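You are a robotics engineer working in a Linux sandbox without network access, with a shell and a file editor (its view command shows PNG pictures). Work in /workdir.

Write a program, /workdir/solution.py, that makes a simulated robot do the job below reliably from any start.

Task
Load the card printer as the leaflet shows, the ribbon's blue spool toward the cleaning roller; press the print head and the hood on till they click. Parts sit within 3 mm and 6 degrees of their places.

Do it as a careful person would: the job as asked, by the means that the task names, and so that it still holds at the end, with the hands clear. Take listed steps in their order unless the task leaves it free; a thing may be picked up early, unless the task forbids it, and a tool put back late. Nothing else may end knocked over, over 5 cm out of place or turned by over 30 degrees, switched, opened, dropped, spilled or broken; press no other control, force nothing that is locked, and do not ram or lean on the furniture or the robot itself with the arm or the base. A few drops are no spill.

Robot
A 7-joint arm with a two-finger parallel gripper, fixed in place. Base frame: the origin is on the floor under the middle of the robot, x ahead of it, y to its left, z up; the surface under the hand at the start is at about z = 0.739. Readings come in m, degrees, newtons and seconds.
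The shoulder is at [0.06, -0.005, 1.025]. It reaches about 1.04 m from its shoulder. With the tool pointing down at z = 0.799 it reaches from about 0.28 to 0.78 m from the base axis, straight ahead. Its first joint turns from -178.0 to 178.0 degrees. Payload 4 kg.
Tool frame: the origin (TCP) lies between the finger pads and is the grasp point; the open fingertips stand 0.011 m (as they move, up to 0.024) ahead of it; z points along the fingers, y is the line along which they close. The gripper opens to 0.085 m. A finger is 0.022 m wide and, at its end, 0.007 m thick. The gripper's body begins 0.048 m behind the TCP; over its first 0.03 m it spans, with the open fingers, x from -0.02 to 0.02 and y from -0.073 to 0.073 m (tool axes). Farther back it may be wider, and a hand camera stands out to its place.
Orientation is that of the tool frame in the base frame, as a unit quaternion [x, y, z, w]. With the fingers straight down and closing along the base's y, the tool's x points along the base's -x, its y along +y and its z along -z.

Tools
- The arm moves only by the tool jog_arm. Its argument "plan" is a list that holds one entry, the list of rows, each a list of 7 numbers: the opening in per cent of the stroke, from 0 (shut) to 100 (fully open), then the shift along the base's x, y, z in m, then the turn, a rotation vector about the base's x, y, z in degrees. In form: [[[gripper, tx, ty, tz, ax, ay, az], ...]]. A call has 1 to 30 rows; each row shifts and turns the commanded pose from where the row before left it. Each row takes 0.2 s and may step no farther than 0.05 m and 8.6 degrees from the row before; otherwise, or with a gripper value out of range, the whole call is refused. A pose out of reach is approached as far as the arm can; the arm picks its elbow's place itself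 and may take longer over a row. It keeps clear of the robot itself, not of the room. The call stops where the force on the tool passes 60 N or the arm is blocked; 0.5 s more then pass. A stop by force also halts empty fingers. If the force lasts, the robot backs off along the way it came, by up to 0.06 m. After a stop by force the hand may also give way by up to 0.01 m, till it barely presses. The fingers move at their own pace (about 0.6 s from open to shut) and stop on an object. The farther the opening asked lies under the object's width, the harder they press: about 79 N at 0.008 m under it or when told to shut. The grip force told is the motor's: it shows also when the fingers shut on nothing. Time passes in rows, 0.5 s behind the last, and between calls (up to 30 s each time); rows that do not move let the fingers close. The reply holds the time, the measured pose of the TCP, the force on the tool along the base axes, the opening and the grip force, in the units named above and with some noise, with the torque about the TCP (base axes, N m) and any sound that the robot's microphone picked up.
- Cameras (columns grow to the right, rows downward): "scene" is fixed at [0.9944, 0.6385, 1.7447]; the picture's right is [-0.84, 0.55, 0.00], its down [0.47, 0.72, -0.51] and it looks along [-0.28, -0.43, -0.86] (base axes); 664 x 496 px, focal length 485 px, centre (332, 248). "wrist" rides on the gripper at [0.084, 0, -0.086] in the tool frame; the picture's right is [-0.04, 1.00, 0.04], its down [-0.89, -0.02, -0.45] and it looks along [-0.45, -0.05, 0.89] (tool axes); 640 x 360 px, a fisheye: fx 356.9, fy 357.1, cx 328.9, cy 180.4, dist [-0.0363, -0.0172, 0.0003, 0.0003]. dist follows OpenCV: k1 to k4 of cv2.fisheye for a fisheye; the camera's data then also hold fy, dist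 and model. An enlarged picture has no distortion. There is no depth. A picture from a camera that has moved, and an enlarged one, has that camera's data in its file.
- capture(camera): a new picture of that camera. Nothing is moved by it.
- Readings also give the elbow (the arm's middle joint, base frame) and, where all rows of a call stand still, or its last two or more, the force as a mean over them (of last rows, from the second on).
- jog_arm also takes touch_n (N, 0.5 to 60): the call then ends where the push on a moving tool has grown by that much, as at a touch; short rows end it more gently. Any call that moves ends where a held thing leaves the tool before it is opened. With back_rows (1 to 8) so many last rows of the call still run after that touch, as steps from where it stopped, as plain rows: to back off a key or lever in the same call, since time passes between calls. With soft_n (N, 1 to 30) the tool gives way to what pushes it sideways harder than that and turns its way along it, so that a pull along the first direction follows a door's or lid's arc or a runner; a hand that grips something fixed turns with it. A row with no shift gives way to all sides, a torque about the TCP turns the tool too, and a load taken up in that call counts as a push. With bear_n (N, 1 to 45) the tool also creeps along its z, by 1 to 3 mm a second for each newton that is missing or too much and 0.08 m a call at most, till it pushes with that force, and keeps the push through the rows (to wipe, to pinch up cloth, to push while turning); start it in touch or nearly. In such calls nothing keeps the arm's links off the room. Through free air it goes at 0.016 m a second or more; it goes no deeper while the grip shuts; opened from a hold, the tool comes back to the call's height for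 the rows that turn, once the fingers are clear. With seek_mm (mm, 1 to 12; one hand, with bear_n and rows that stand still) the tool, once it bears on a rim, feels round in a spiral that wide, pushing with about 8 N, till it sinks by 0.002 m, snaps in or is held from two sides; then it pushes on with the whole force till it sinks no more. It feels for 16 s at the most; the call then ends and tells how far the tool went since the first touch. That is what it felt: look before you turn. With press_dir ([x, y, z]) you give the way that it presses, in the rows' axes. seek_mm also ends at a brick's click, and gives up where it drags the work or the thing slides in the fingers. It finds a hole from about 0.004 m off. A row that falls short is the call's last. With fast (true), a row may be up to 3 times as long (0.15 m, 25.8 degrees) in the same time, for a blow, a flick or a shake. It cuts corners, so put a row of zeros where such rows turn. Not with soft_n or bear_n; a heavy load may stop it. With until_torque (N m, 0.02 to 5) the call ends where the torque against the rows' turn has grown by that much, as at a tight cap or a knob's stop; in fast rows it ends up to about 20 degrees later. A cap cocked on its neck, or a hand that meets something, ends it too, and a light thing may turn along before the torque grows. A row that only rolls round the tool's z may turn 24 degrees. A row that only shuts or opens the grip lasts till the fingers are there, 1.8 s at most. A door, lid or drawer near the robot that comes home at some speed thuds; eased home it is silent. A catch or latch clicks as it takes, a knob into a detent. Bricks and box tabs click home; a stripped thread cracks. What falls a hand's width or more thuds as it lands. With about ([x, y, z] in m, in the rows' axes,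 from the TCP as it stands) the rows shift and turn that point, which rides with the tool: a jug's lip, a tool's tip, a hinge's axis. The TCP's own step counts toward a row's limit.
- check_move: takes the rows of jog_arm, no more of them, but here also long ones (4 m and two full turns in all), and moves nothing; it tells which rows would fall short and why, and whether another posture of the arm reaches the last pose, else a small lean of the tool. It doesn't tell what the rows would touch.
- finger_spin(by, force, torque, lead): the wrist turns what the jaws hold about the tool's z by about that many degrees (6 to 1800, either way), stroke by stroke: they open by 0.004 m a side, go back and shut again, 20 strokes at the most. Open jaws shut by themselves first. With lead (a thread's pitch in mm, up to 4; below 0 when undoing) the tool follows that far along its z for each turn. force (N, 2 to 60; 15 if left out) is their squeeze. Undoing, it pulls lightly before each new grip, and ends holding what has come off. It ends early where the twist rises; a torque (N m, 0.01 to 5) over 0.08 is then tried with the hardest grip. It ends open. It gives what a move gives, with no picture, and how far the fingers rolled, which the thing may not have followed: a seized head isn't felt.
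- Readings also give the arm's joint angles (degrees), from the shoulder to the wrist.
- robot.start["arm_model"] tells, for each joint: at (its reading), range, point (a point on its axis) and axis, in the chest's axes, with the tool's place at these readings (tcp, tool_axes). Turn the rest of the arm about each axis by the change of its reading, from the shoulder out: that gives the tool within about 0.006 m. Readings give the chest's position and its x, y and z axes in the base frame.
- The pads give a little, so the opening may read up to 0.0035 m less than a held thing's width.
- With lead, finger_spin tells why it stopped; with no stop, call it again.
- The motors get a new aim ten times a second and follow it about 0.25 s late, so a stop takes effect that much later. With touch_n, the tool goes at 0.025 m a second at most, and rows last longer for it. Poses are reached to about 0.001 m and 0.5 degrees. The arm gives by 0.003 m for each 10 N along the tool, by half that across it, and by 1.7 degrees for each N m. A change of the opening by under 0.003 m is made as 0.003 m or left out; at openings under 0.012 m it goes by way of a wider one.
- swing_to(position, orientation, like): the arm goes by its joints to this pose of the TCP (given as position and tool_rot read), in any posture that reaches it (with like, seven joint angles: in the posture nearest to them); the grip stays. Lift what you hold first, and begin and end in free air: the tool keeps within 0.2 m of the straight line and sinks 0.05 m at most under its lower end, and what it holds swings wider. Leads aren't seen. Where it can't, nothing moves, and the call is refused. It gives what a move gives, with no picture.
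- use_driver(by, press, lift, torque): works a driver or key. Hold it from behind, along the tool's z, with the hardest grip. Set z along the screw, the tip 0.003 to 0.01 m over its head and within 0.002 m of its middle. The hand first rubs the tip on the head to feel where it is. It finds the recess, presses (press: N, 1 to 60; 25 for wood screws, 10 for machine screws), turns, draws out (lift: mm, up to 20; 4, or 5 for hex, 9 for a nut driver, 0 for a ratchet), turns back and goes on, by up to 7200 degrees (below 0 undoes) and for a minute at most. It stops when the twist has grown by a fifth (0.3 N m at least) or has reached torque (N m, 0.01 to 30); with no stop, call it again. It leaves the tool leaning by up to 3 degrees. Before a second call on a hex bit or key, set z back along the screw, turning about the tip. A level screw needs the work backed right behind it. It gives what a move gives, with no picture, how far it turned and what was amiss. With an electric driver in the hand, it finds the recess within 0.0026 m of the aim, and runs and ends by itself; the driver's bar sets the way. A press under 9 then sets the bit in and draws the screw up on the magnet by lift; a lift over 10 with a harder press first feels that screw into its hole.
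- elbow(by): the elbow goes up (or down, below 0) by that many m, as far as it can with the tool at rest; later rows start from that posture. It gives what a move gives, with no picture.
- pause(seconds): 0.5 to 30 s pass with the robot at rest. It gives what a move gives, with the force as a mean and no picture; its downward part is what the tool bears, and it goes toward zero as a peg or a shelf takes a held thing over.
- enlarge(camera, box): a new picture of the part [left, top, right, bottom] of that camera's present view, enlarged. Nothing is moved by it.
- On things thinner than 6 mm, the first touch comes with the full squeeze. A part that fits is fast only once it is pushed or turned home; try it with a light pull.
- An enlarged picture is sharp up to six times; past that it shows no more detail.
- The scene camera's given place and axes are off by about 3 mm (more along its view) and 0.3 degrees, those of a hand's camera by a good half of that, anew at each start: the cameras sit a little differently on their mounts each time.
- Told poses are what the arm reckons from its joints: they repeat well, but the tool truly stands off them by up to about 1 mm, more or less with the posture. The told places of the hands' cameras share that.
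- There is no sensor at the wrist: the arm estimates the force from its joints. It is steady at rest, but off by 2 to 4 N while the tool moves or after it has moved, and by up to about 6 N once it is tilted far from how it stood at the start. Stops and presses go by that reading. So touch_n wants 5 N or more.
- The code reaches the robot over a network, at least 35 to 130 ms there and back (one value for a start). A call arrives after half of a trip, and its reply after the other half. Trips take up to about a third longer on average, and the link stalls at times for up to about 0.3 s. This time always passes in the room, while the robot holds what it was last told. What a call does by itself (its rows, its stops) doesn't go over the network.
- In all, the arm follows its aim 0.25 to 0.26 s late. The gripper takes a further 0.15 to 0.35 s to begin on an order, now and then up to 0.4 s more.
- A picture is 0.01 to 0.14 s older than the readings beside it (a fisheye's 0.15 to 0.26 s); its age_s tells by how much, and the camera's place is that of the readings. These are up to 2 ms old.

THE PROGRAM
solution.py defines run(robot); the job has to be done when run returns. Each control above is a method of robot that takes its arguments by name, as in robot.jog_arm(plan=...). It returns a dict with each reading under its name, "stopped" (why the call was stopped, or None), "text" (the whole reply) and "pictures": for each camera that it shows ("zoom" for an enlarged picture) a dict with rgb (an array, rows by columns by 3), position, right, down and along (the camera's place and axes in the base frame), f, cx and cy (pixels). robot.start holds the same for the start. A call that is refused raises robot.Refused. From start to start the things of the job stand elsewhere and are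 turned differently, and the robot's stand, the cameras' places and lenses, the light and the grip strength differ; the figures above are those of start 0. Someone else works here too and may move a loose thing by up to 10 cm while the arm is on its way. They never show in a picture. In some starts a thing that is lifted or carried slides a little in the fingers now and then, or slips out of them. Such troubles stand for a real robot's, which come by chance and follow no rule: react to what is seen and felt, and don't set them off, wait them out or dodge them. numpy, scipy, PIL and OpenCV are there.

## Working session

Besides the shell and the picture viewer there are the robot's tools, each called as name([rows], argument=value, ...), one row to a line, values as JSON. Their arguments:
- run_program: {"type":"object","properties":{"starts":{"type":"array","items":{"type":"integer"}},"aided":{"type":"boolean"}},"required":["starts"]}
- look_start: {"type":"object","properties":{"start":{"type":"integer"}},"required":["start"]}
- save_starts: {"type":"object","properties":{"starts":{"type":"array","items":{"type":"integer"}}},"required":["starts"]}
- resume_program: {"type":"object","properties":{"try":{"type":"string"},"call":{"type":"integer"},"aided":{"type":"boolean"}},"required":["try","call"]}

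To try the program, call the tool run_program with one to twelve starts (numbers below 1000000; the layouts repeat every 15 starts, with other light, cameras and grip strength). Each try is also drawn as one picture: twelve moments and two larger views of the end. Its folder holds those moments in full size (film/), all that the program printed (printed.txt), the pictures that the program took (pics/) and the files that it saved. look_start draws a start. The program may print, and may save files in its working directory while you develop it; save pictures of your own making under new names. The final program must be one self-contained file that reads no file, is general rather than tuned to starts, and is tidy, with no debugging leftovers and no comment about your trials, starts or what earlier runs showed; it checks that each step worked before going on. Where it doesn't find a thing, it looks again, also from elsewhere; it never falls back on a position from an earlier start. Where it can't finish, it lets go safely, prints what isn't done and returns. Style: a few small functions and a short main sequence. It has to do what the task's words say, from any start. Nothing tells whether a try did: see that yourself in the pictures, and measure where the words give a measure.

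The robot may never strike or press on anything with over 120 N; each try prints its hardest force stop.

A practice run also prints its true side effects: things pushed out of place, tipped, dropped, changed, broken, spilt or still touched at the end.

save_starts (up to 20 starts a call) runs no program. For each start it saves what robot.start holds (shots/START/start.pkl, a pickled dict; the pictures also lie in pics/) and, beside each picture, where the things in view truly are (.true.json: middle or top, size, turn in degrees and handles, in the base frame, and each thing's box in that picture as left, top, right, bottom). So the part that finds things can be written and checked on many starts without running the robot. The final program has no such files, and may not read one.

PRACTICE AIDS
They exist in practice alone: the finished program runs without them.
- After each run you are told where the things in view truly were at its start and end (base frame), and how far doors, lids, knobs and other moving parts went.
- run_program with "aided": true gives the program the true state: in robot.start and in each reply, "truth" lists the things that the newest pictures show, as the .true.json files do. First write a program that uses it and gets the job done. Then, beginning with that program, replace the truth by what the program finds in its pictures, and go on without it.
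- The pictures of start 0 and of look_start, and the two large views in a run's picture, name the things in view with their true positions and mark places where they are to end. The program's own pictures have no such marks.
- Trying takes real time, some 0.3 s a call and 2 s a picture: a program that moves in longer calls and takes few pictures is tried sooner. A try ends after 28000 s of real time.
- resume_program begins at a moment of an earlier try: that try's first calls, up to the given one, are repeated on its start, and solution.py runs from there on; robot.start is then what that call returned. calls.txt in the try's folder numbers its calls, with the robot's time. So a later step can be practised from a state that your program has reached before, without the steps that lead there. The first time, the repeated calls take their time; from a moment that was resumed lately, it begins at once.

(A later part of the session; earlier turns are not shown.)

```bash
cd /workdir/dev && wc -l p*_*.py && cat p0_head.py p1_geometry.py p2_things.py
```

```text
   26 p0_head.py
  213 p1_geometry.py
  120 p2_things.py
  287 p3_vision.py
  147 p4_arm.py
  246 p5_bench.py
  159 p6_plan.py
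  196 p7_job.py
   18 p8_run.py
   36 p9_debug.py
 1448 total
"""Load the card printer: roller, ribbon, print head, hood, cards, weight and catcher, in that order.

Each thing is described by a few boxes and drums. These are found in the pictures by colour, fitted
to the pictures' edges, and used to plan grips and paths that touch nothing else.
"""
from contextlib import suppress
from copy import copy
from dataclasses import dataclass, replace
from functools import cached_property, lru_cache
from itertools import islice, product, takewhile
from operator import itemgetter

import cv2
import numpy as np
from numpy.linalg import inv, norm
from scipy.spatial.transform import Rotation

MM = 0.001
HAIR = 0.2 * MM
UP = np.array([0.0, 0.0, 1.0])


class Setback(Exception):
    """A step did not work out and has to be tried afresh."""


# ---------------------------------------------------------------- geometry

def shift(x=0.0, y=0.0, z=0.0):
    pose = np.eye(4)
    pose[:3, 3] = x, y, z
    return pose


def turn(x=0.0, y=0.0, z=0.0):
    """Pose of a rotation vector in degrees."""
    pose = np.eye(4)
    pose[:3, :3] = cv2.Rodrigues(np.radians([x, y, z], dtype=float))[0]
    return pose


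def frame(x, y, z, origin):
    return np.r_[np.c_[x, y, z, origin], [[0, 0, 0, 1.0]]]


def nudge(step):
    return shift(*step[:3]) @ turn(*step[3:6])


def apply(pose, points):
    return points @ pose[:3, :3].T + pose[:3, 3]


def unit(vectors):
    return vectors / np.maximum(norm(vectors, axis=-1, keepdims=True), 1e-12)


def difference(start, end):
    """Shift (m) and turn (degrees), along the base's axes, from one pose to another."""
    rotation = Rotation.from_matrix(end[:3, :3] @ start[:3, :3].T)
    return end[:3, 3] - start[:3, 3], rotation.as_rotvec(degrees=True)


def spread(low, high, spacing):
    """Points strung evenly between two ends, which are left out."""
    count = max(1, round(norm(high - low) / spacing))
    return low + np.outer((np.arange(count) + 0.5) / count, high - low)


class Solid:
    """A convex outline in mm, drawn out along an axis."""

    def __init__(self, paint, outline, span, axis):
        self.paint = paint
        low, high = (np.roll(np.c_[outline, [end] * len(outline)], axis + 1, 1) * MM for end in sorted(span))
        up = np.eye(3)[axis]
        sides = unit(np.cross(np.roll(low, -1, 0) - low, up))
        self.corners = np.r_[low, high]
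        self.normals = np.r_[sides, [up, -up]]
        self.offsets = (self.corners @ self.normals.T).max(0)
        self.edges = [edge for i in range(len(outline)) for edge in (
            (low[i - 1], low[i], sides[i - 1], -up), (high[i - 1], high[i], sides[i - 1], up),
            (low[i], high[i], sides[i - 1], sides[i]))]

    def distance(self, points):
        """Exact for a box, a lower bound otherwise; negative inside."""
        heights = self.normals @ points.T - self.offsets[:, None]
        if len(self.normals) != 6:
            return heights.max(0)
        return norm(np.maximum(heights, 0), axis=0) + np.minimum(heights.max(0), 0)

    def enter(self, points, rays):
        """Share of each ray's length at which it enters the solid; infinite where it misses."""
        room, rate = self.offsets[:, None] - self.normals @ points.T, self.normals @ rays.T + 1e-12
        first = np.where(rate < 0, room / rate, 0).max(0)
        last = np.where(rate > 0, room / rate, 1).min(0)
        return np.where(first < last, first, np.inf)

    def skin(self, spacing):
        """Points over the surface, with their normals."""
        low, high = self.corners.min(0), self.corners.max(0)
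        axes = [spread(low[i:i + 1], high[i:i + 1], spacing)[:, 0] for i in range(3)]
        found = []
        for axis, sign in product(range(3), (-1, 1)):
            starts = np.array(list(product(*[[sign] if i == axis else axes[i] for i in range(3)])))
            ray = -2.0 * sign * np.eye(3)[[axis]]
            share = self.enter(starts, ray)
            points = starts[share < 1] + share[share < 1, None] * ray
            normals = self.normals[(points @ self.normals.T - self.offsets).argmax(1)]
            found.append(np.c_[points, normals][sign * normals[:, axis] > 0.7])
        return np.concatenate(found)


class Shape:
    """A union of solids, with sample points on its skin and on its edges."""

    def __init__(self, pieces):
        self.solids = [Solid(*piece) for piece in pieces]
        self.corners = np.concatenate([solid.corners for solid in self.solids])
        self.middle = (self.corners.min(0) + self.corners.max(0)) / 2
        self.size = np.ptp(self.corners, axis=0)
        self.radius = norm(self.corners - self.middle, axis=1).max()
        self.spacing = spacing = max(2.5 * MM, self.radius / 32)
        skin = np.concatenate([solid.skin(1.5 * spacing) for solid in self.solids])
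        skin = skin[self.paint_at(skin[:, :3] + HAIR * skin[:, 3:]) < 0]
        self.skin, self.normals = np.split(np.random.default_rng(0).permutation(skin), 2, 1)
        self.paints = self.paint_at(self.skin - HAIR * self.normals)
        edges = np.array([(point, unit(b - a), left, right) for solid in self.solids
                          for a, b, left, right in solid.edges for point in spread(a, b, spacing)])
        self.edges = edges[self.stand_out(edges, HAIR) & self.stand_out(edges, 2 * MM)]

    def stand_out(self, edges, probe):
        """Which edges are neither buried nor mere seams in a face, judged at that distance from them."""
        own, beside, across, opposite = (self.paint_at(edges[:, 0] + probe * (i * edges[:, 2] + j * edges[:, 3]))
                                         for i, j in ((-1, -1), (1, -1), (-1, 1), (1, 1)))
        buried = (beside >= 0) & (across >= 0) & (opposite >= 0)
        seam = (opposite < 0) & (own >= 0) & ((beside == own) != (across == own))
        return ~buried & ~seam

    def paint_at(self, points):
        paints = np.full(len(points), -1)
        for solid in self.solids:
            paints[solid.distance(points) < 0] = solid.paint
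        return paints

    def distance(self, points):
        return np.min([solid.distance(points) for solid in self.solids], 0)

    def hides(self, points, eye):
        """What lies right at the eye, as a camera's own housing does, hides nothing."""
        starts = points + MM * unit(eye - points)
        return np.any([solid.enter(starts, eye - starts) < 0.9 for solid in self.solids], 0)


def box(paint, x, y, z):
    """A span given as one number reaches that far to both sides."""
    (x0, x1), (y0, y1), z = (sorted(span) if np.ndim(span) else (-span, span) for span in (x, y, z))
    return [(paint, [(x0, y0), (x1, y0), (x1, y1), (x0, y1)], z, 2)]


def pair(paint, x, y, z):
    return box(paint, x, y, z) + box(paint, x, (-y[0], -y[1]), z)


def drum(paint, middle, radius, span, axis):
    angles = np.linspace(0, 2 * np.pi, 24, endpoint=False)
    return [(paint, middle + radius * np.c_[np.cos(angles), np.sin(angles)], span, axis)]


@dataclass(frozen=True, eq=False)
class Thing:
    """A shape at its size and place."""

    name: str
    shape: Shape
    pose: np.ndarray
    scale: float = 1.0

    def outward(self, points):
        return apply(self.pose, points * self.scale)

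    def inward(self, points):
        return (points - self.pose[:3, 3]) @ self.pose[:3, :3] / self.scale

    @cached_property
    def middle(self):
        return self.outward(self.shape.middle)

    @property
    def radius(self):
        return self.shape.radius * self.scale

    @property
    def foot(self):
        """The point under its middle at the height of its lowest corner."""
        return np.array([*self.middle[:2], self.outward(self.shape.corners)[:, 2].min()])

    def near(self, pose, distance, angle):
        return norm(self.at(pose).middle - self.middle) < distance and norm(difference(self.pose, pose)[1]) < angle

    def at(self, pose):
        return replace(self, pose=pose)

    def stepped(self, step):
        """Shifted and turned along the base's axes, and grown by the seventh number."""
        origin = self.pose[:3, 3]
        return replace(self, pose=shift(*origin) @ nudge(step) @ shift(*-origin) @ self.pose,
                       scale=self.scale * (1 + step[6]))

    def resting(self, attitude, spot):
        """Turned as given, with its foot on the spot."""
        turned = self.at(frame(*attitude[:3, :3].T, (0, 0, 0)))
        return self.at(shift(*(spot - turned.foot)) @ turned.pose)

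    def distance(self, points, within=0.1):
        distances = np.full(len(points), within)
        local = self.inward(points)
        near = (abs(local - self.shape.middle) < self.shape.size / 2 + within).all(1)
        if near.any():
            distances[near] = np.minimum(self.shape.distance(local[near]) * self.scale, within)
        return distances

    def plainness(self, edges, eye):
        """How plainly edges should show: fully on the contour, faintly at other corners, else not at all."""
        facing = np.einsum("ik,ijk->ij", self.inward(eye) - edges[:, 0], edges[:, 2:])
        return np.where(facing.prod(1) < 0, 1, 0.35 * ((edges[:, 2] * edges[:, 3]).sum(1) < 0.8))

    def hides(self, points, eye):
        hidden = norm(np.cross(self.middle - eye, unit(points - eye)), axis=1) < self.radius
        if hidden.any():
            hidden[hidden] = self.shape.hides(self.inward(points[hidden]), self.inward(eye))
        return hidden


def room(points, things, within=0.1):
    """How far points are from the nearest of the things, up to a limit."""
    return np.min([np.full(len(points), within), *(thing.distance(points, within) for thing in things)], 0)


# ---------------------------------------------------------------- the things, in mm at nominal size

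TABLE, WHITE, DARK, GREEN, BLUE, PINK, CYAN, ORANGE, METAL, SLATE, BROWN, PALE = range(12)


def printer_pieces():
    """The printer, with x from the card hopper to the output tray."""
    stations = (-196.5, -192.8, -167.5, -131.5, -106.2, -86, -61, -48, 25, 44, 77, 90.5)
    openings = (0, 27.5, 56, 27.5, 0, 40.5, 0, 44.5, 55.5, 44.5, 0)
    deck = sum((pair(WHITE, x, (half, 65), (24, 86.5)) for *x, half in zip(stations, stations[1:], openings)), [])
    shell = (pair(WHITE, (-196.5, 90.5), (65, 75), (24, 88))
             + box(WHITE, (-206.5, -196.5), 65, (24, 88)) + box(WHITE, (90.5, 100.5), 65, (24, 88))
             + sum((drum(WHITE, corner, 10, (24, 88), 2) for corner in product((-196.5, 90.5), (-65, 65))), []))
    floors = (box(DARK, (-192.8, -106.2), 27.5, (24, 46)) + pair(WHITE, (-167.5, -131.5), (27.5, 56), (24, 50))
              + box(DARK, (-86, -61), 40.5, (24, 60))
              + box(DARK, (-48, 77), 44.5, (24, 46)) + pair(WHITE, (25, 44), (44.5, 55.5), (24, 79)))
    pins = pair(DARK, (-89, -85.3), (47, 61.7), (86.5, 93.5)) + pair(DARK, (81.3, 85), (47, 61.7), (86.5, 93.5))
    tray = (pair(DARK, (97, 206.5), (30.5, 40), (0, 23)) + box(DARK, (97, 106), 30.5, (0, 23))
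            + box(DARK, (199, 206.5), 30.5, (0, 23)) + box(DARK, (106, 199), 30.5, (0, 14)))
    return deck + shell + floors + pins + tray


def spool(ribbon, hub, x, radius):
    return (drum(ribbon, (21, x), radius - 1.4, (-30, 30), 1)
            + drum(hub, (21, x), radius, (30, 40.6), 1) + drum(hub, (21, x), radius, (-40.6, -30), 1))


PIECES = {
    "printer": printer_pieces(),
    "leaflet": [(WHITE, [(-89, 1.5), (-86.4, 0), (55.9, 246.5), (53.3, 248)], (-196, 196), 0),
                (WHITE, [(-86.4, 0), (90, 0), (-16, 122)], (-196, 196), 0)],
    "head rest": box(BROWN, 24.7, 44.7, (0, 18)),
    "cleaning roller": (box(GREEN, 11.7, 39.7, (25, 28)) + pair(GREEN, 11.7, (36.1, 39.7), (0, 25))
                        + box(GREEN, 6, 15.7, (28, 49.6)) + drum(PALE, (12, 0), 9.8, (-36.1, 36.1), 1)),
    "ribbon cassette": (pair(DARK, 61.7, (40.6, 43.6), (0, 31.4)) + box(DARK, (-15.4, -2.6), 40.6, (30, 42))
                        + box(DARK, (-15.4, -2.6), 16.6, (42, 65.4))
                        + spool(PINK, BLUE, -40, 20) + spool(DARK, WHITE, 45, 12)
                        + box(PINK, (-19, 2), 30, (3.2, 3.7)) + box(CYAN, (2, 23), 30, (3.2, 3.7))),
    "print head": box(METAL, 7.7, 31.7, (0, 24)) + box(METAL, 8.7, 54.8, (24, 32.8)) + box(ORANGE, 5.7, 14.8, (32.8, 54.6)),
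    "hood": box(SLATE, 90.4, 65.5, (0, 31.7)) + box(SLATE, 29.5, 7.8, (31.7, 57.3)),
    "card stack": box(WHITE, 42.6, 26.8, (0, 37.8)),
    "card weight": box(METAL, 42.2, 26.5, (0, 3.9)) + drum(DARK, (0, 0), 11, (3.9, 26), 2),
    "card catcher": (pair(BLUE, 45.7, (27.5, 29.7), (0, 35.8)) + box(BLUE, (43.5, 45.7), 27.5, (0, 35.8))
                     + box(BLUE, (-45.7, -43.5), 27.5, (0, 35.8)) + box(BLUE, 43.5, 27.5, (0, 3))),
}


@dataclass(frozen=True)
class Handle:
    middle: tuple           # x and y of an upright piece that the jaws can close on
    halves: tuple           # its half sizes along x and y
    floors: tuple           # heights that the fingertips may reach down to
    closings: range         # directions (degrees from x) along which the jaws may close
    squeeze: float = 12     # how far under its width the jaws are sent
    cost: float = 0


@dataclass(frozen=True)
class Part:
    seat: tuple             # x and z of its foot in the printer
    depth: float            # how far it sinks from the first contact to its seat
    handles: list
    turns: tuple = (0, 180)  # ways round in which it may be seated
    leans: tuple = (0,)     # angles about its x from which it settles into its seat by itself
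    clicks: bool = False


ANY_WAY, ALONG_X, ALONG_Y = range(0, 180, 15), [0], [90]
PARTS = {
    "cleaning roller": Part((-73.5, 60), 28, [Handle((0, 0), (6, 15.7), (31,), ANY_WAY)]),
    "ribbon cassette": Part((14.5, 46), 42, [Handle((-9, 0), (6.4, 16.6), (45,), ANY_WAY)], turns=(0,)),
    "print head": Part((34.5, 55), 33, [Handle((0, 0), (5.7, 14.8), (35,), ALONG_X + ALONG_Y)], clicks=True),
    "hood": Part((-2, 88), 7, [Handle((0, 0), (29.5, 7.8), (35,), ALONG_X + ALONG_Y)], clicks=True),
    "card stack": Part((-149.5, 46), 42, [Handle((0, 0), (42.6, 26.8), (16, 22), ALONG_Y, squeeze=5)]),
    "card weight": Part((-149.5, 84), 4, [Handle((0, 0), (11, 11), (8,), ANY_WAY)]),
    "card catcher": Part((152.5, 14), 10, [Handle((0, 0), (45.7, 29.7), (14, 22), ALONG_Y, squeeze=4),
                                           *(Handle((x, 0), (1.1, 20), (16,), ALONG_X, cost=60) for x in (-44.6, 44.6))],
                         leans=(0, -9, 9)),
}

# The ways in which the loose things may lie about.
UPRIGHT, ON_SIDE, ON_END = np.eye(4), turn(y=-90), turn(x=90)
ATTITUDES = {name: [UPRIGHT] for name in PARTS} | {
    "cleaning roller": [UPRIGHT, ON_SIDE], "print head": [turn(y=-88), UPRIGHT], "head rest": [UPRIGHT, ON_SIDE, ON_END]}
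TUMBLED = [UPRIGHT] + [turn(x=tilt) @ turn(z=side) for tilt, step in ((20, 45), (42, 45), (66, 90), (90, 90), (135, 90), (180, 360))
                       for side in range(0, 360, step)]

# Points over a finger's pad, from the middle of its tip.
PAD = MM * np.array(list(product(range(-10, 11, 2), [0], range(-35, 0, 2))))


def fingertip(gap):
    """How far the fingertips stand ahead of the tool's origin (mm) at an opening (mm)."""
    return np.sqrt(57 ** 2 - (gap / 2 - 6) ** 2) - 32.7


@lru_cache(maxsize=None)
def hand_shape(gap):
    """Gripper and cameras in the tool frame, at an opening in whole mm."""
    tip, pad = fingertip(gap), gap / 2
    fingers = (pair(DARK, 11, (pad, pad + 7), (tip - 38, tip)) + pair(DARK, 8, (pad + 7, pad + 13.5), (tip - 38, tip - 5))
               + pair(DARK, 15, (pad, pad + 33), (tip - 56, tip - 38))
               + pair(DARK, 20, (0, 63 + gap / 8), (-98, tip - 56)))
    body = drum(DARK, (0, 0), 38, (-200, -98), 2) + box(DARK, (-56, -30), 18, (-123, -83))
    cameras = box(DARK, (38, 112), 25, (-128, -88)) + box(DARK, (35, 80), 47, (-169, -138))
    return Shape(fingers + body + cameras)


@lru_cache(maxsize=None)
def link_shape(length):
    return Shape(drum(WHITE, (0, 0), 50, (-45, length), 2))


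def link(start, end):
    """One of the arm's links."""
    z = unit(end - start)
    x = unit(np.cross(z, (0.1, 1, 0.1)))
    return Thing("arm", link_shape(round(norm(end - start) / MM, -1)), frame(x, np.cross(z, x), z, start))
```

```bash
cd /workdir/dev && cat p3_vision.py p4_arm.py
```

```text
# ---------------------------------------------------------------- seeing

# Mean and spread of each paint's lightness, red less green and blue less green, relative to the table.
TINTS = np.array([
    [(-0.1, 0.0, 0.0), (0.35, 0.016, 0.02)], [(0.38, 0.05, 0.05), (0.22, 0.02, 0.022)],
    [(-0.85, 0.035, 0.065), (0.4, 0.03, 0.035)], [(-0.65, -0.19, -0.13), (0.4, 0.06, 0.07)],
    [(-0.75, -0.07, 0.3), (0.5, 0.06, 0.08)], [(-0.45, 0.36, 0.2), (0.4, 0.1, 0.06)],
    [(-0.95, -0.2, 0.16), (0.45, 0.08, 0.05)], [(-0.35, 0.33, -0.12), (0.3, 0.07, 0.06)],
    [(0.05, 0.04, 0.045), (0.5, 0.02, 0.026)], [(-0.6, 0.01, 0.095), (0.35, 0.022, 0.028)],
    [(-0.32, 0.16, -0.05), (0.3, 0.04, 0.04)], [(-0.15, -0.03, 0.11), (0.45, 0.04, 0.045)]], np.float32)
LOOKALIKES = {METAL: (WHITE, DARK, SLATE), PALE: (WHITE,), DARK: (SLATE,), SLATE: (DARK,)}

# Likeness that ends a search, that will do if a search yields no better, and that will do where a thing is expected.
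SURE, FOUND, CONFIRMED = 0.45, 0.3, 0.17

# Leeway of a fit: shifts (m), turns (degrees) and growth.
FIXED = np.full(7, 1e-7)
SLIDING = np.array([0.02, 0.02, 1e-7, 1e-7, 1e-7, 10, 1e-7])
UNSIZED = np.array([0.02, 0.02, 0.01, 0.02, 0.02, 10, 0.05])
FREE = np.array([0.005, 0.005, 0.005, 5, 5, 5, 1e-7])
MOUNT_ERROR = {"wrist": np.repeat([0.002, 0.004, 0.25], (2, 1, 3)), "scene": np.repeat([0.005, 0.01, 0.4], (2, 1, 3))}
ARM_ERROR = {"wrist": np.repeat([0.0006, 0.06], 3)}


def camera_pose(picture):
    return frame(picture["right"], picture["down"], picture["along"], picture["position"])


class View:
    """An undistorted picture with its camera's place."""

    def __init__(self, camera, picture, mount, limbs, table_colour):
        self.camera, self.mount, self.limbs, self.table_colour = camera, mount, limbs, table_colour
        self.told = camera_pose(picture)
        self.focal, self.centre = picture["f"], np.array([picture["cx"], picture["cy"]]) - 0.5
        self.image = cv2.GaussianBlur(picture["rgb"].astype(np.float32), (0, 0), 0.9)
        self.size = np.array(self.image.shape[1::-1])

    @property
    def pose(self):
        return self.told @ self.mount

    @property
    def eye(self):
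        return self.pose[:3, 3]

    def project(self, points):
        local = apply(inv(self.pose), points)
        return local[..., :2] / np.maximum(local[..., 2:], 1e-4) * self.focal + self.centre

    def frames(self, pixels):
        return ((pixels > 3) & (pixels < self.size - 4)).all(-1)

    def shows(self, points, things):
        shown = self.frames(self.project(points))
        for thing in (*things, *self.limbs):
            shown[shown] = ~thing.hides(points[shown], self.eye)
        return shown

    def sketch(self, things):
        """The paint that these things should show at each pixel."""
        canvas = np.full(self.size[::-1], TABLE, np.uint8)
        solids = [(thing.outward(solid.corners), solid.paint) for thing in things for solid in thing.shape.solids]
        for corners, paint in sorted(solids, key=lambda solid: solid[0][:, 2].max()):
            if ((corners - self.eye) @ self.pose[:3, 2] > 5 * MM).all():
                cv2.fillConvexPoly(canvas, cv2.convexHull(self.project(corners).round().astype(np.int32)), paint)
        return canvas

    def uncovered(self, things):
        """A mask of the picture without its border, the hand and these things."""
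        return np.pad(self.sketch([*things, *self.limbs])[1:-1, 1:-1] == TABLE, 1).astype(np.float32)

    def discounting(self, things):
        """A copy in which a colour counts less where one of these things accounts for it."""
        view, sketch = copy(self), self.sketch(things)
        view.paints = np.array([np.where(np.isin(sketch, (paint, *LOOKALIKES.get(paint, ()))), 0.4 * suited, suited)
                                for paint, suited in enumerate(self.paints)])
        return view

    def cells(self, pixels):
        """Rows and columns of the picture at these pixels."""
        whole = np.clip(pixels + 0.5, 0, self.size - 1).astype(int)
        return whole[..., 1], whole[..., 0]

    @cached_property
    def paints(self):
        """For each paint, a map of how well the pixels suit it, from 0 to 1."""
        red, green, blue = np.moveaxis(self.image / self.table_colour, -1, 0)
        total = red + green + blue + 0.15
        tint = np.stack([np.log(total / 3.15), (red - green) / total, (blue - green) / total], -1)
        odds = np.array([np.exp(-0.5 * (((tint - mean) / width) ** 2).sum(-1)) / width.prod() for mean, width in TINTS])
        maps = odds / (odds + odds[TABLE] + odds.max(0) / 30 + 1)
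        maps[TABLE] = odds[TABLE] / (odds[TABLE] + odds[1:].max(0) + 10)
        return maps * self.uncovered([])

    def suits(self, paints, points):
        return self.paints[(paints, *self.cells(self.project(points)))]

    def outline(self, thing, others):
        """The thing's edge samples that this view should show."""
        edges = thing.shape.edges[thing.plainness(thing.shape.edges, self.eye) > 0]
        return edges[self.shows(thing.outward(edges[:, 0]), [thing, *others])]

    def match(self, thing, edges, reach):
        """Looks across each edge for a step of colour: its direction, offset, strength and the span searched."""
        points = thing.outward(edges[:, 0])
        pixels = self.project(points)
        along = unit(self.project(thing.outward(edges[:, 0] + MM * edges[:, 1])) - pixels)
        across = along[:, ::-1] * (1, -1)
        span = max(2.0, reach * self.focal / np.median(norm(points - self.eye, axis=1)))
        offsets = np.arange(-round(2 * span) - 2, round(2 * span) + 3) / 2
        lines = pixels[:, None] + offsets[:, None] * across[:, None]
        colours = np.mean([cv2.remap(self.image, (lines + side * along[:, None]).astype(np.float32), None,
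                                     cv2.INTER_LINEAR, borderMode=cv2.BORDER_REPLICATE) for side in range(-2, 3)], 0)
        slope = norm(colours[:, 2:] - colours[:, :-2], axis=2)
        before, here, after = slope[:, :-2], slope[:, 1:-1], slope[:, 2:]
        peaks = here * ((here >= before) & (here > after))
        best = np.arange(len(edges)), (np.sqrt(peaks) * np.exp(-(offsets[2:-2] / span) ** 2)).argmax(1)
        fraction = (before - after)[best] / np.minimum((before - 2 * here + after)[best], -1e-6)
        return across, offsets[2:-2][best[1]] + np.clip(fraction, -1, 1) / 4, np.clip((peaks[best] - 2) / 4, 0, 1), span


def fit(leeways, views, others=(), reaches=(5, 4, 3, 2, 1.5, 1, 1), sway=None):
    """Moves things, each within its leeway, till their edges lie on those of the pictures.

    The cameras named in sway may move as well; the views keep that correction.
    """
    first, sway = list(leeways), sway or {}
    things, mounts = first, [view.mount for view in views]
    widths = np.concatenate([*leeways.values(), *sway.values()])
    columns = {camera: 7 * len(first) + 6 * i + np.arange(6) for i, camera in enumerate(sway)}
    steps = np.zeros(len(widths))
    for count, reach in enumerate(reaches):
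        if count % 3 == 0:
            outlines = [(i, view, view.outline(thing, [*others, *things[:i], *things[i + 1:]]))
                        for i, thing in enumerate(things) for view in views]
        stiffness, pull = np.diag(widths ** -2), -steps / widths ** 2
        for i, view, edges in outlines:
            if not len(edges):
                continue
            across, offsets, strengths, span = view.match(things[i], edges, reach * MM)
            points = things[i].outward(edges[:, 0])
            local, arms = apply(inv(view.pose), points), points - things[i].pose[:3, 3]
            gain = np.c_[across, -(across * local[:, :2]).sum(1) / local[:, 2]] * view.focal / local[:, 2:]
            base_gain = gain @ view.pose[:3, :3].T
            rates = np.zeros((len(edges), len(widths)))
            rates[:, 7 * i:7 * i + 7] = np.c_[base_gain, np.radians(np.cross(arms, base_gain)), (base_gain * arms).sum(1)]
            if view.camera in sway:
                rates[:, columns[view.camera]] = -np.c_[gain, np.radians(np.cross(local, gain))]
            weights = 0.15 * strengths * things[i].plainness(edges, view.eye) / (1 + (3 * offsets / span) ** 2)
            stiffness += rates.T @ (rates * weights[:, None])
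            pull += rates.T @ (weights * offsets)
        steps += np.linalg.solve(stiffness, pull)
        things = [thing.stepped(steps[7 * i:7 * i + 7]) for i, thing in enumerate(first)]
        for view, mount in zip(views, mounts):
            if view.camera in sway:
                view.mount = mount @ nudge(steps[columns[view.camera]])
    return things


def likeness(thing, views, others=()):
    """How well the pictures bear out the thing's edges and colours at this place, from 0 to 1.

    A place counts for little if hardly any of the thing would show there, or if it lies within another thing.
    """
    unshaded = np.flatnonzero((thing.shape.normals[:800] @ thing.pose[2, :3] > 0.3) | (thing.shape.paints[:800] == DARK))
    skin, paints = thing.outward(thing.shape.skin), thing.shape.paints
    hits, weights, colours = [np.zeros(10)], [np.ones(10)], [np.zeros(5)]
    for view in views:
        outline = view.outline(thing, others)
        if len(outline):
            _, offsets, strengths, span = view.match(thing, outline, MM)
            hits.append(strengths * (abs(offsets) < 0.6 * span))
            weights.append(np.maximum(hits[-1], thing.plainness(outline, view.eye)))
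        shown = unshaded[view.shows(skin[unshaded], [thing, *others])]
        colours.append(view.suits(paints[shown], skin[shown]))
    hits, weights, colours = map(np.concatenate, (hits, weights, colours))
    buried = (room(skin[:200], others, MM) < -2 * MM).mean()
    return hits.sum() / weights.sum() * colours.sum() / max(len(colours), len(views) * len(unshaded) / 6) / (1 + 10 * buried)


def grid(middle, half_x, half_y, spacing):
    xs, ys = (np.arange(-half, half + spacing / 2, spacing) for half in (half_x, half_y))
    return middle + np.array(list(product(xs, ys, [0.0])))


def stencil(thing):
    """Points on top of a thing with their paints, the rarer ones favoured, and points on the table round it."""
    skin, normals = thing.outward(thing.shape.skin), thing.shape.normals @ thing.pose[:3, :3].T
    top = (normals[:, 2] > 0.3) & ~thing.hides(skin, thing.middle + 100 * UP)
    flat = skin[top] * (1, 1, 0)
    ring = flat + unit(flat) * (0.006 + thing.radius / 10)
    ring = ring[~thing.hides(flat + 0.8 * (ring - flat), thing.middle + 100 * UP)]
    count, paints = int(40 + 600 * thing.radius), thing.shape.paints[top]
    chosen = np.argsort(np.arange(len(paints)) * np.sqrt(np.bincount(paints)[paints]))[:count]
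    return skin[top][chosen], paints[chosen], ring[:count // 2]


def guesses(thing, attitude, spots, views, others, count, apart=0.7):
    """The places at which the thing's colours fit best, if it rests in this attitude on one of the spots.

    The share apart of a place's score goes by how bare the table is round it.
    """
    model = thing.resting(attitude, (0, 0, 0))
    top, paints, ring = stencil(model)
    masks = [view.uncovered(others) for view in views]

    def agreement(points, paints):
        cells = [view.cells(view.project(points)) for view in views]
        suited = sum((view.paints[(paints, *cell)] * mask[cell]).mean(-1) for view, mask, cell in zip(views, masks, cells))
        return suited / (0.2 + sum(mask[cell].mean(-1) for mask, cell in zip(masks, cells)))

    def score(yaw):
        surround = bare(spots[:, None] + apply(turn(z=yaw), ring), views).mean(1) if apart else 1
        return agreement(spots[:, None] + apply(turn(z=yaw), top), paints) ** 2 * (1 - apart + apart * surround)

    core = spots[:, None] + top[:12] * (0.4, 0.4, 1)
    spots = spots[sum(agreement(core, paint) for paint in set(paints)) > 0.4]
    yaws = np.arange(0, 360, np.clip(0.6 / thing.radius, 5, 12))
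    scores = np.stack([score(yaw) for yaw in yaws], 1)
    found = []
    while len(found) < count and scores.max(initial=0) > 0.05:
        spot, yaw = np.unravel_index(scores.argmax(), scores.shape)
        found.append(model.at(shift(*spots[spot]) @ turn(z=yaws[yaw]) @ model.pose))
        alike = abs((yaws - yaws[yaw] + 180) % 360 - 180) < 25
        scores[np.ix_(norm(spots - spots[spot], axis=1) < min(thing.radius / 3, 0.02), alike)] = 0
        scores[norm(spots - spots[spot], axis=1) < thing.radius] *= 0.9
    return found


def bare(points, views):
    """How surely some picture shows the bare table at these points, from 0 to 1."""
    return np.max([view.suits(TABLE, points) for view in views], 0)


def table_edges(middle, views):
    """The table's two axes and its span along each; its ends are the first lines on which its colour breaks off."""
    spots, probe = grid(middle, 0.55, 1.1, 0.005), 0.012
    turns, shares = np.array([turn(z=yaw)[:3, :2].T for yaw in np.arange(-15, 15.1, 0.5)]), []
    for side in (-1, 1):
        level, breaks = 0, 0
        for view in views:
            inner, outer = (view.cells(view.project(spots + (0, side * way, 0))) for way in (-probe, probe))
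            on_table = view.paints[TABLE][inner] * view.uncovered([])[outer]
            contrast = norm(view.image[outer] - view.image[inner], axis=1) / norm(view.table_colour)
            level, breaks = level + on_table, breaks + on_table * np.maximum(1 - view.paints[TABLE][outer], contrast > 0.1)
        lines = (((spots - middle) @ axis / 0.005).clip(0, 219).astype(int) for axis in side * turns[:, 1])
        shares.append([np.bincount(line, breaks, 220) / (np.bincount(line, level, 220) + 20) for line in lines])
    best = (np.array(shares) ** 4).sum((0, 2)).argmax()
    low, high = (np.argmax(np.r_[share[best], 1] > 0.55) * 0.005 + probe for share in shares)
    across, along = turns[best] @ (spots[bare(spots, views) > 0.8] - middle).T
    sides = np.percentile(across[(-low < along) & (along < high)], (0.5, 99.5))
    return turns[best], (turns[best] @ middle)[:, None] + [sides, (-low, high)]


def best_fit(candidates, leeway, views, others, reaches=(7, 5, 4, 3, 2, 1.5, 1, 1)):
    """Fits each candidate; gives the best likeness and the thing that has it."""
    fitted = [fit({thing: leeway}, views, others, reaches)[0] for thing in candidates]
    return max(((likeness(thing, views, others), thing) for thing in fitted), key=itemgetter(0), default=(0, None))


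def close_in(candidates, views, others):
    """The best fit from rough guesses in any attitude; the best few are shaken and fitted anew while in doubt."""
    chance, finds = np.random.default_rng(0), []
    for enough in np.linspace(0.7, FOUND, 6):
        finds = sorted(finds + [best_fit([thing], 2 * FREE, views, others) for thing in candidates], key=itemgetter(0))[-6:]
        if finds[-1][0] > enough:
            break
        candidates = [thing.stepped(chance.normal(0, FREE * (1.5, 1.5, 1.5, 1.5, 1.5, 4, 0))) for _, thing in finds * 6]
    return finds[-1]


def track(thing, leeway, views, others):
    """Like best_fit, starting from the thing, and then from all round it for as long as that clearly helps."""
    hops = np.diag([MM] * 3 + [1.2] * 3 + [0])[leeway > np.repeat([2 * MM, 2, 1], (3, 3, 1))]
    reaches = (4, 3, 2, 1.5, 1, 1)
    score, thing = best_fit([thing], leeway, views, others, reaches)
    for hop, skipped in ((6, 0), (2, 3)):
        while True:
            better, found = best_fit(map(thing.stepped, hop * np.r_[hops, -hops]), leeway, views, others, reaches[skipped:])
            way, rotation = norm(found.middle - thing.middle) / MM, norm(difference(thing.pose, found.pose)[1])
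            if better < score * (1 + way / 25 + rotation / 50) + 0.005:
                break
            score, thing = better, found
    return score, thing


# ---------------------------------------------------------------- the arm

STROKE = 85
LINK_RADIUS = 0.052


class Arm:
    """The robot's kinematics and its plain moves."""

    def __init__(self, robot):
        self.robot, self.reading, self.opening, self.clicked = robot, robot.start, STROKE, False
        self.aim, model = self.tool[:3, 3], robot.start["arm_model"]
        self.chest = frame(*robot.start["chest axes"], robot.start["chest position"])
        self.zero, self.pivots, self.axes, self.limits = (np.array(model[key]) for key in ("at", "point", "axis", "range"))
        self.home = frame(*model["tool_axes"], model["tcp"])
        (self.shoulder, elbow, wrist), tool = self.skeleton(np.zeros(7))
        self.shoulder[:2] = apply(self.chest, self.pivots[0])[:2]
        self.upper, self.fore, self.hand = np.diff([self.shoulder[2], elbow[2], wrist[2], tool[2, 3]])

    @property
    def tool(self):
        return frame(*Rotation.from_quat(self.reading["tool_rot"]).as_matrix().T, self.reading["position"])

    @property
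    def joints(self):
        return np.array(self.reading["joint angles"])

    @property
    def force(self):
        return np.array(self.reading.get("mean force", self.reading["wrist_force"]))

    @property
    def holding(self):
        return self.gap > self.opening + 0.8 and self.reading["gripper_force"] > 5

    @property
    def gap(self):
        return float(np.clip(self.reading["finger_gap"] / MM, 0, STROKE))

    def skeleton(self, joints):
        """Shoulder, elbow and wrist, and the tool's pose."""
        chain, pivots = self.chest, []
        for pivot, axis, angle in zip(self.pivots, self.axes, joints - self.zero):
            pivots.append(apply(chain, pivot))
            chain = chain @ shift(*pivot) @ turn(*unit(axis) * angle) @ shift(*-pivot)
        return np.array(pivots[1::2]), chain @ self.home

    def limbs(self):
        """The hand and the links, as they stand in the cameras' way."""
        shoulder, elbow, wrist = self.skeleton(self.joints)[0]
        return [Thing("hand", hand_shape(round(self.gap)), self.tool),
                link(shoulder, elbow), link(elbow, wrist), link(wrist, wrist + 0.11 * self.tool[:3, 2])]

    def postures(self, tools):
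        """Joint angles with the elbow straight up for a stack of tool poses; NaN where out of reach."""
        x, y, z = (tools[:, :3, 3] - self.hand * tools[:, :3, 2] - self.shoulder).T
        heading, out = np.arctan2(y, x), np.hypot(x, y)
        with np.errstate(invalid="ignore"):
            bend = np.arccos((out ** 2 + z ** 2 - self.upper ** 2 - self.fore ** 2) / (2 * self.upper * self.fore))
        lean = np.arctan2(out, z) - np.arctan2(self.fore * np.sin(bend), self.upper + self.fore * np.cos(bend))
        forearm = Rotation.from_euler("ZY", np.nan_to_num(np.c_[heading, lean + bend])).as_matrix()
        wrist = forearm.transpose(0, 2, 1) @ tools[:, :3, :3] * (-1, -1, 1)
        sign = np.where(wrist[:, 0, 2] < 0, -1, 1)
        twist = -np.arctan2(sign * wrist[:, 1, 2], sign * wrist[:, 0, 2])
        roll = -np.arctan2(sign * wrist[:, 2, 1], -sign * wrist[:, 2, 0])
        return np.degrees(np.c_[heading, lean, 0 * bend, bend, twist, sign * np.arccos(wrist[:, 2, 2].clip(-1, 1)), roll])

    def play(self, joints):
        return np.minimum(joints - self.limits[:, 0], self.limits[:, 1] - joints)

    def strain(self, tools):
        """A cost for nearing the joints' ends or a straight wrist; infinite where a pose can't be taken."""
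        joints = self.postures(tools)
        cost = (np.maximum(np.array([20, 20, 20, 38, 20, 15, 25]) - self.play(joints), 0) ** 2).sum(1) / 8
        cost += np.maximum(18 - abs(joints[:, 5]), 0) ** 2 / 8
        return np.where((self.play(joints) > [5, 5, 5, 10, 5, 4, 8]).all(1), cost, np.inf)

    def nearest_posture(self, tool, joints=None):
        """The posture for a pose, with the wrist flipped over if that is how it already stands."""
        posture = self.postures(tool[None])[0]
        if not (self.play(posture) > 0).all():
            raise Setback("the arm does not reach there")
        flipped = posture * (1, 1, 1, 1, 1, -1, 1) - 180 * np.sign(posture) * (0, 0, 0, 0, 1, 0, 1)
        return flipped if norm(flipped - (self.joints if joints is None else joints)) < 60 else posture

    def ways_up(self, joints):
        """Chains of postures that lift the tool in a line and then by the shoulder, at the cost of their heights.

        An outstretched arm hardly rises, so it is drawn in as well.
        """
        tool, stretch = self.skeleton(joints)[1], np.clip((48 - joints[3]) / 15, 0, 1)
        way = UP - stretch * unit((tool[:3, 3] - self.shoulder) * (1, 1, 0))
        tools = np.array([shift(*height * way) for height in (0.05, 0.1)]) @ tool
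        lifts = [self.nearest_posture(lifted, joints) for lifted in tools[np.isfinite(self.strain(tools))]]
        for lift, angle in product([joints, *lifts], (0, 2, 4, 7, 10, 14, 20, 30, 42)):
            if norm(lift - joints) < 60:
                raised = lift - angle * np.eye(7)[1]
                yield self.skeleton(raised)[1][2, 3] + 0.2 * stretch * (lift is joints), [joints, lift, raised]

    def swing(self, joints):
        """Goes to a posture by the joints, in smaller steps if that is refused; False if the move was stopped."""
        tool = self.skeleton(joints)[1]
        try:
            self.reading = self.robot.swing_to(position=tool[:3, 3].tolist(), like=joints.tolist(),
                                               orientation=Rotation.from_matrix(tool[:3, :3]).as_quat().tolist())
        except self.robot.Refused:
            if norm(joints - self.joints) < 25:
                return self.glide(tool)
            return all(self.swing(posture) for posture in np.linspace(self.joints, joints, 3)[1:])
        self.aim = (self.tool if self.reading["stopped"] else tool)[:3, 3]
        return not self.reading["stopped"]

    def jog(self, steps, **options):
        rows = [[100 * self.opening / STROKE, *map(float, step)] for step in steps]
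        self.reading = self.robot.jog_arm(plan=[rows], **options)
        self.clicked |= any(sound in self.reading.get("heard", "") for sound in ("snap", "click"))
        self.aim = self.tool[:3, 3] if self.reading["stopped"] else self.aim + np.sum(steps, 0)[:3]
        return not self.reading["stopped"]

    def glide(self, goal, speed=0.06, **options):
        """Goes straight to a pose at about that speed (m/s); False if the move was stopped."""
        way, rotation = difference(self.tool, goal)
        count = int(np.clip(np.ceil(max(norm(way) / (0.2 * speed), norm(rotation) / 4)), 1, 28))
        return self.jog([np.r_[way, rotation] / count] * count + [np.zeros(6)] * 2, **options)

    def line_up(self, goal):
        """Goes to a pose and makes up for what the arm falls short."""
        for _ in range(4):
            self.glide(goal, speed=0.02)
            if norm(difference(self.tool, goal)[0][:2]) < 0.5 * MM:
                break

    def rise(self, height, **options):
        return self.glide(shift(z=height) @ self.tool, **options)

    def ease(self):
        """Takes back the part of the last push by which the arm has only given way."""
        self.jog([np.r_[self.tool[:3, 3] - self.aim, 0, 0, 0] / 3] * 3)

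    def set_jaws(self, opening):
        self.opening = float(np.clip(opening, 0, STROKE))
        self.settle()

    def settle(self):
        self.jog([np.zeros(6)] * 3)
```

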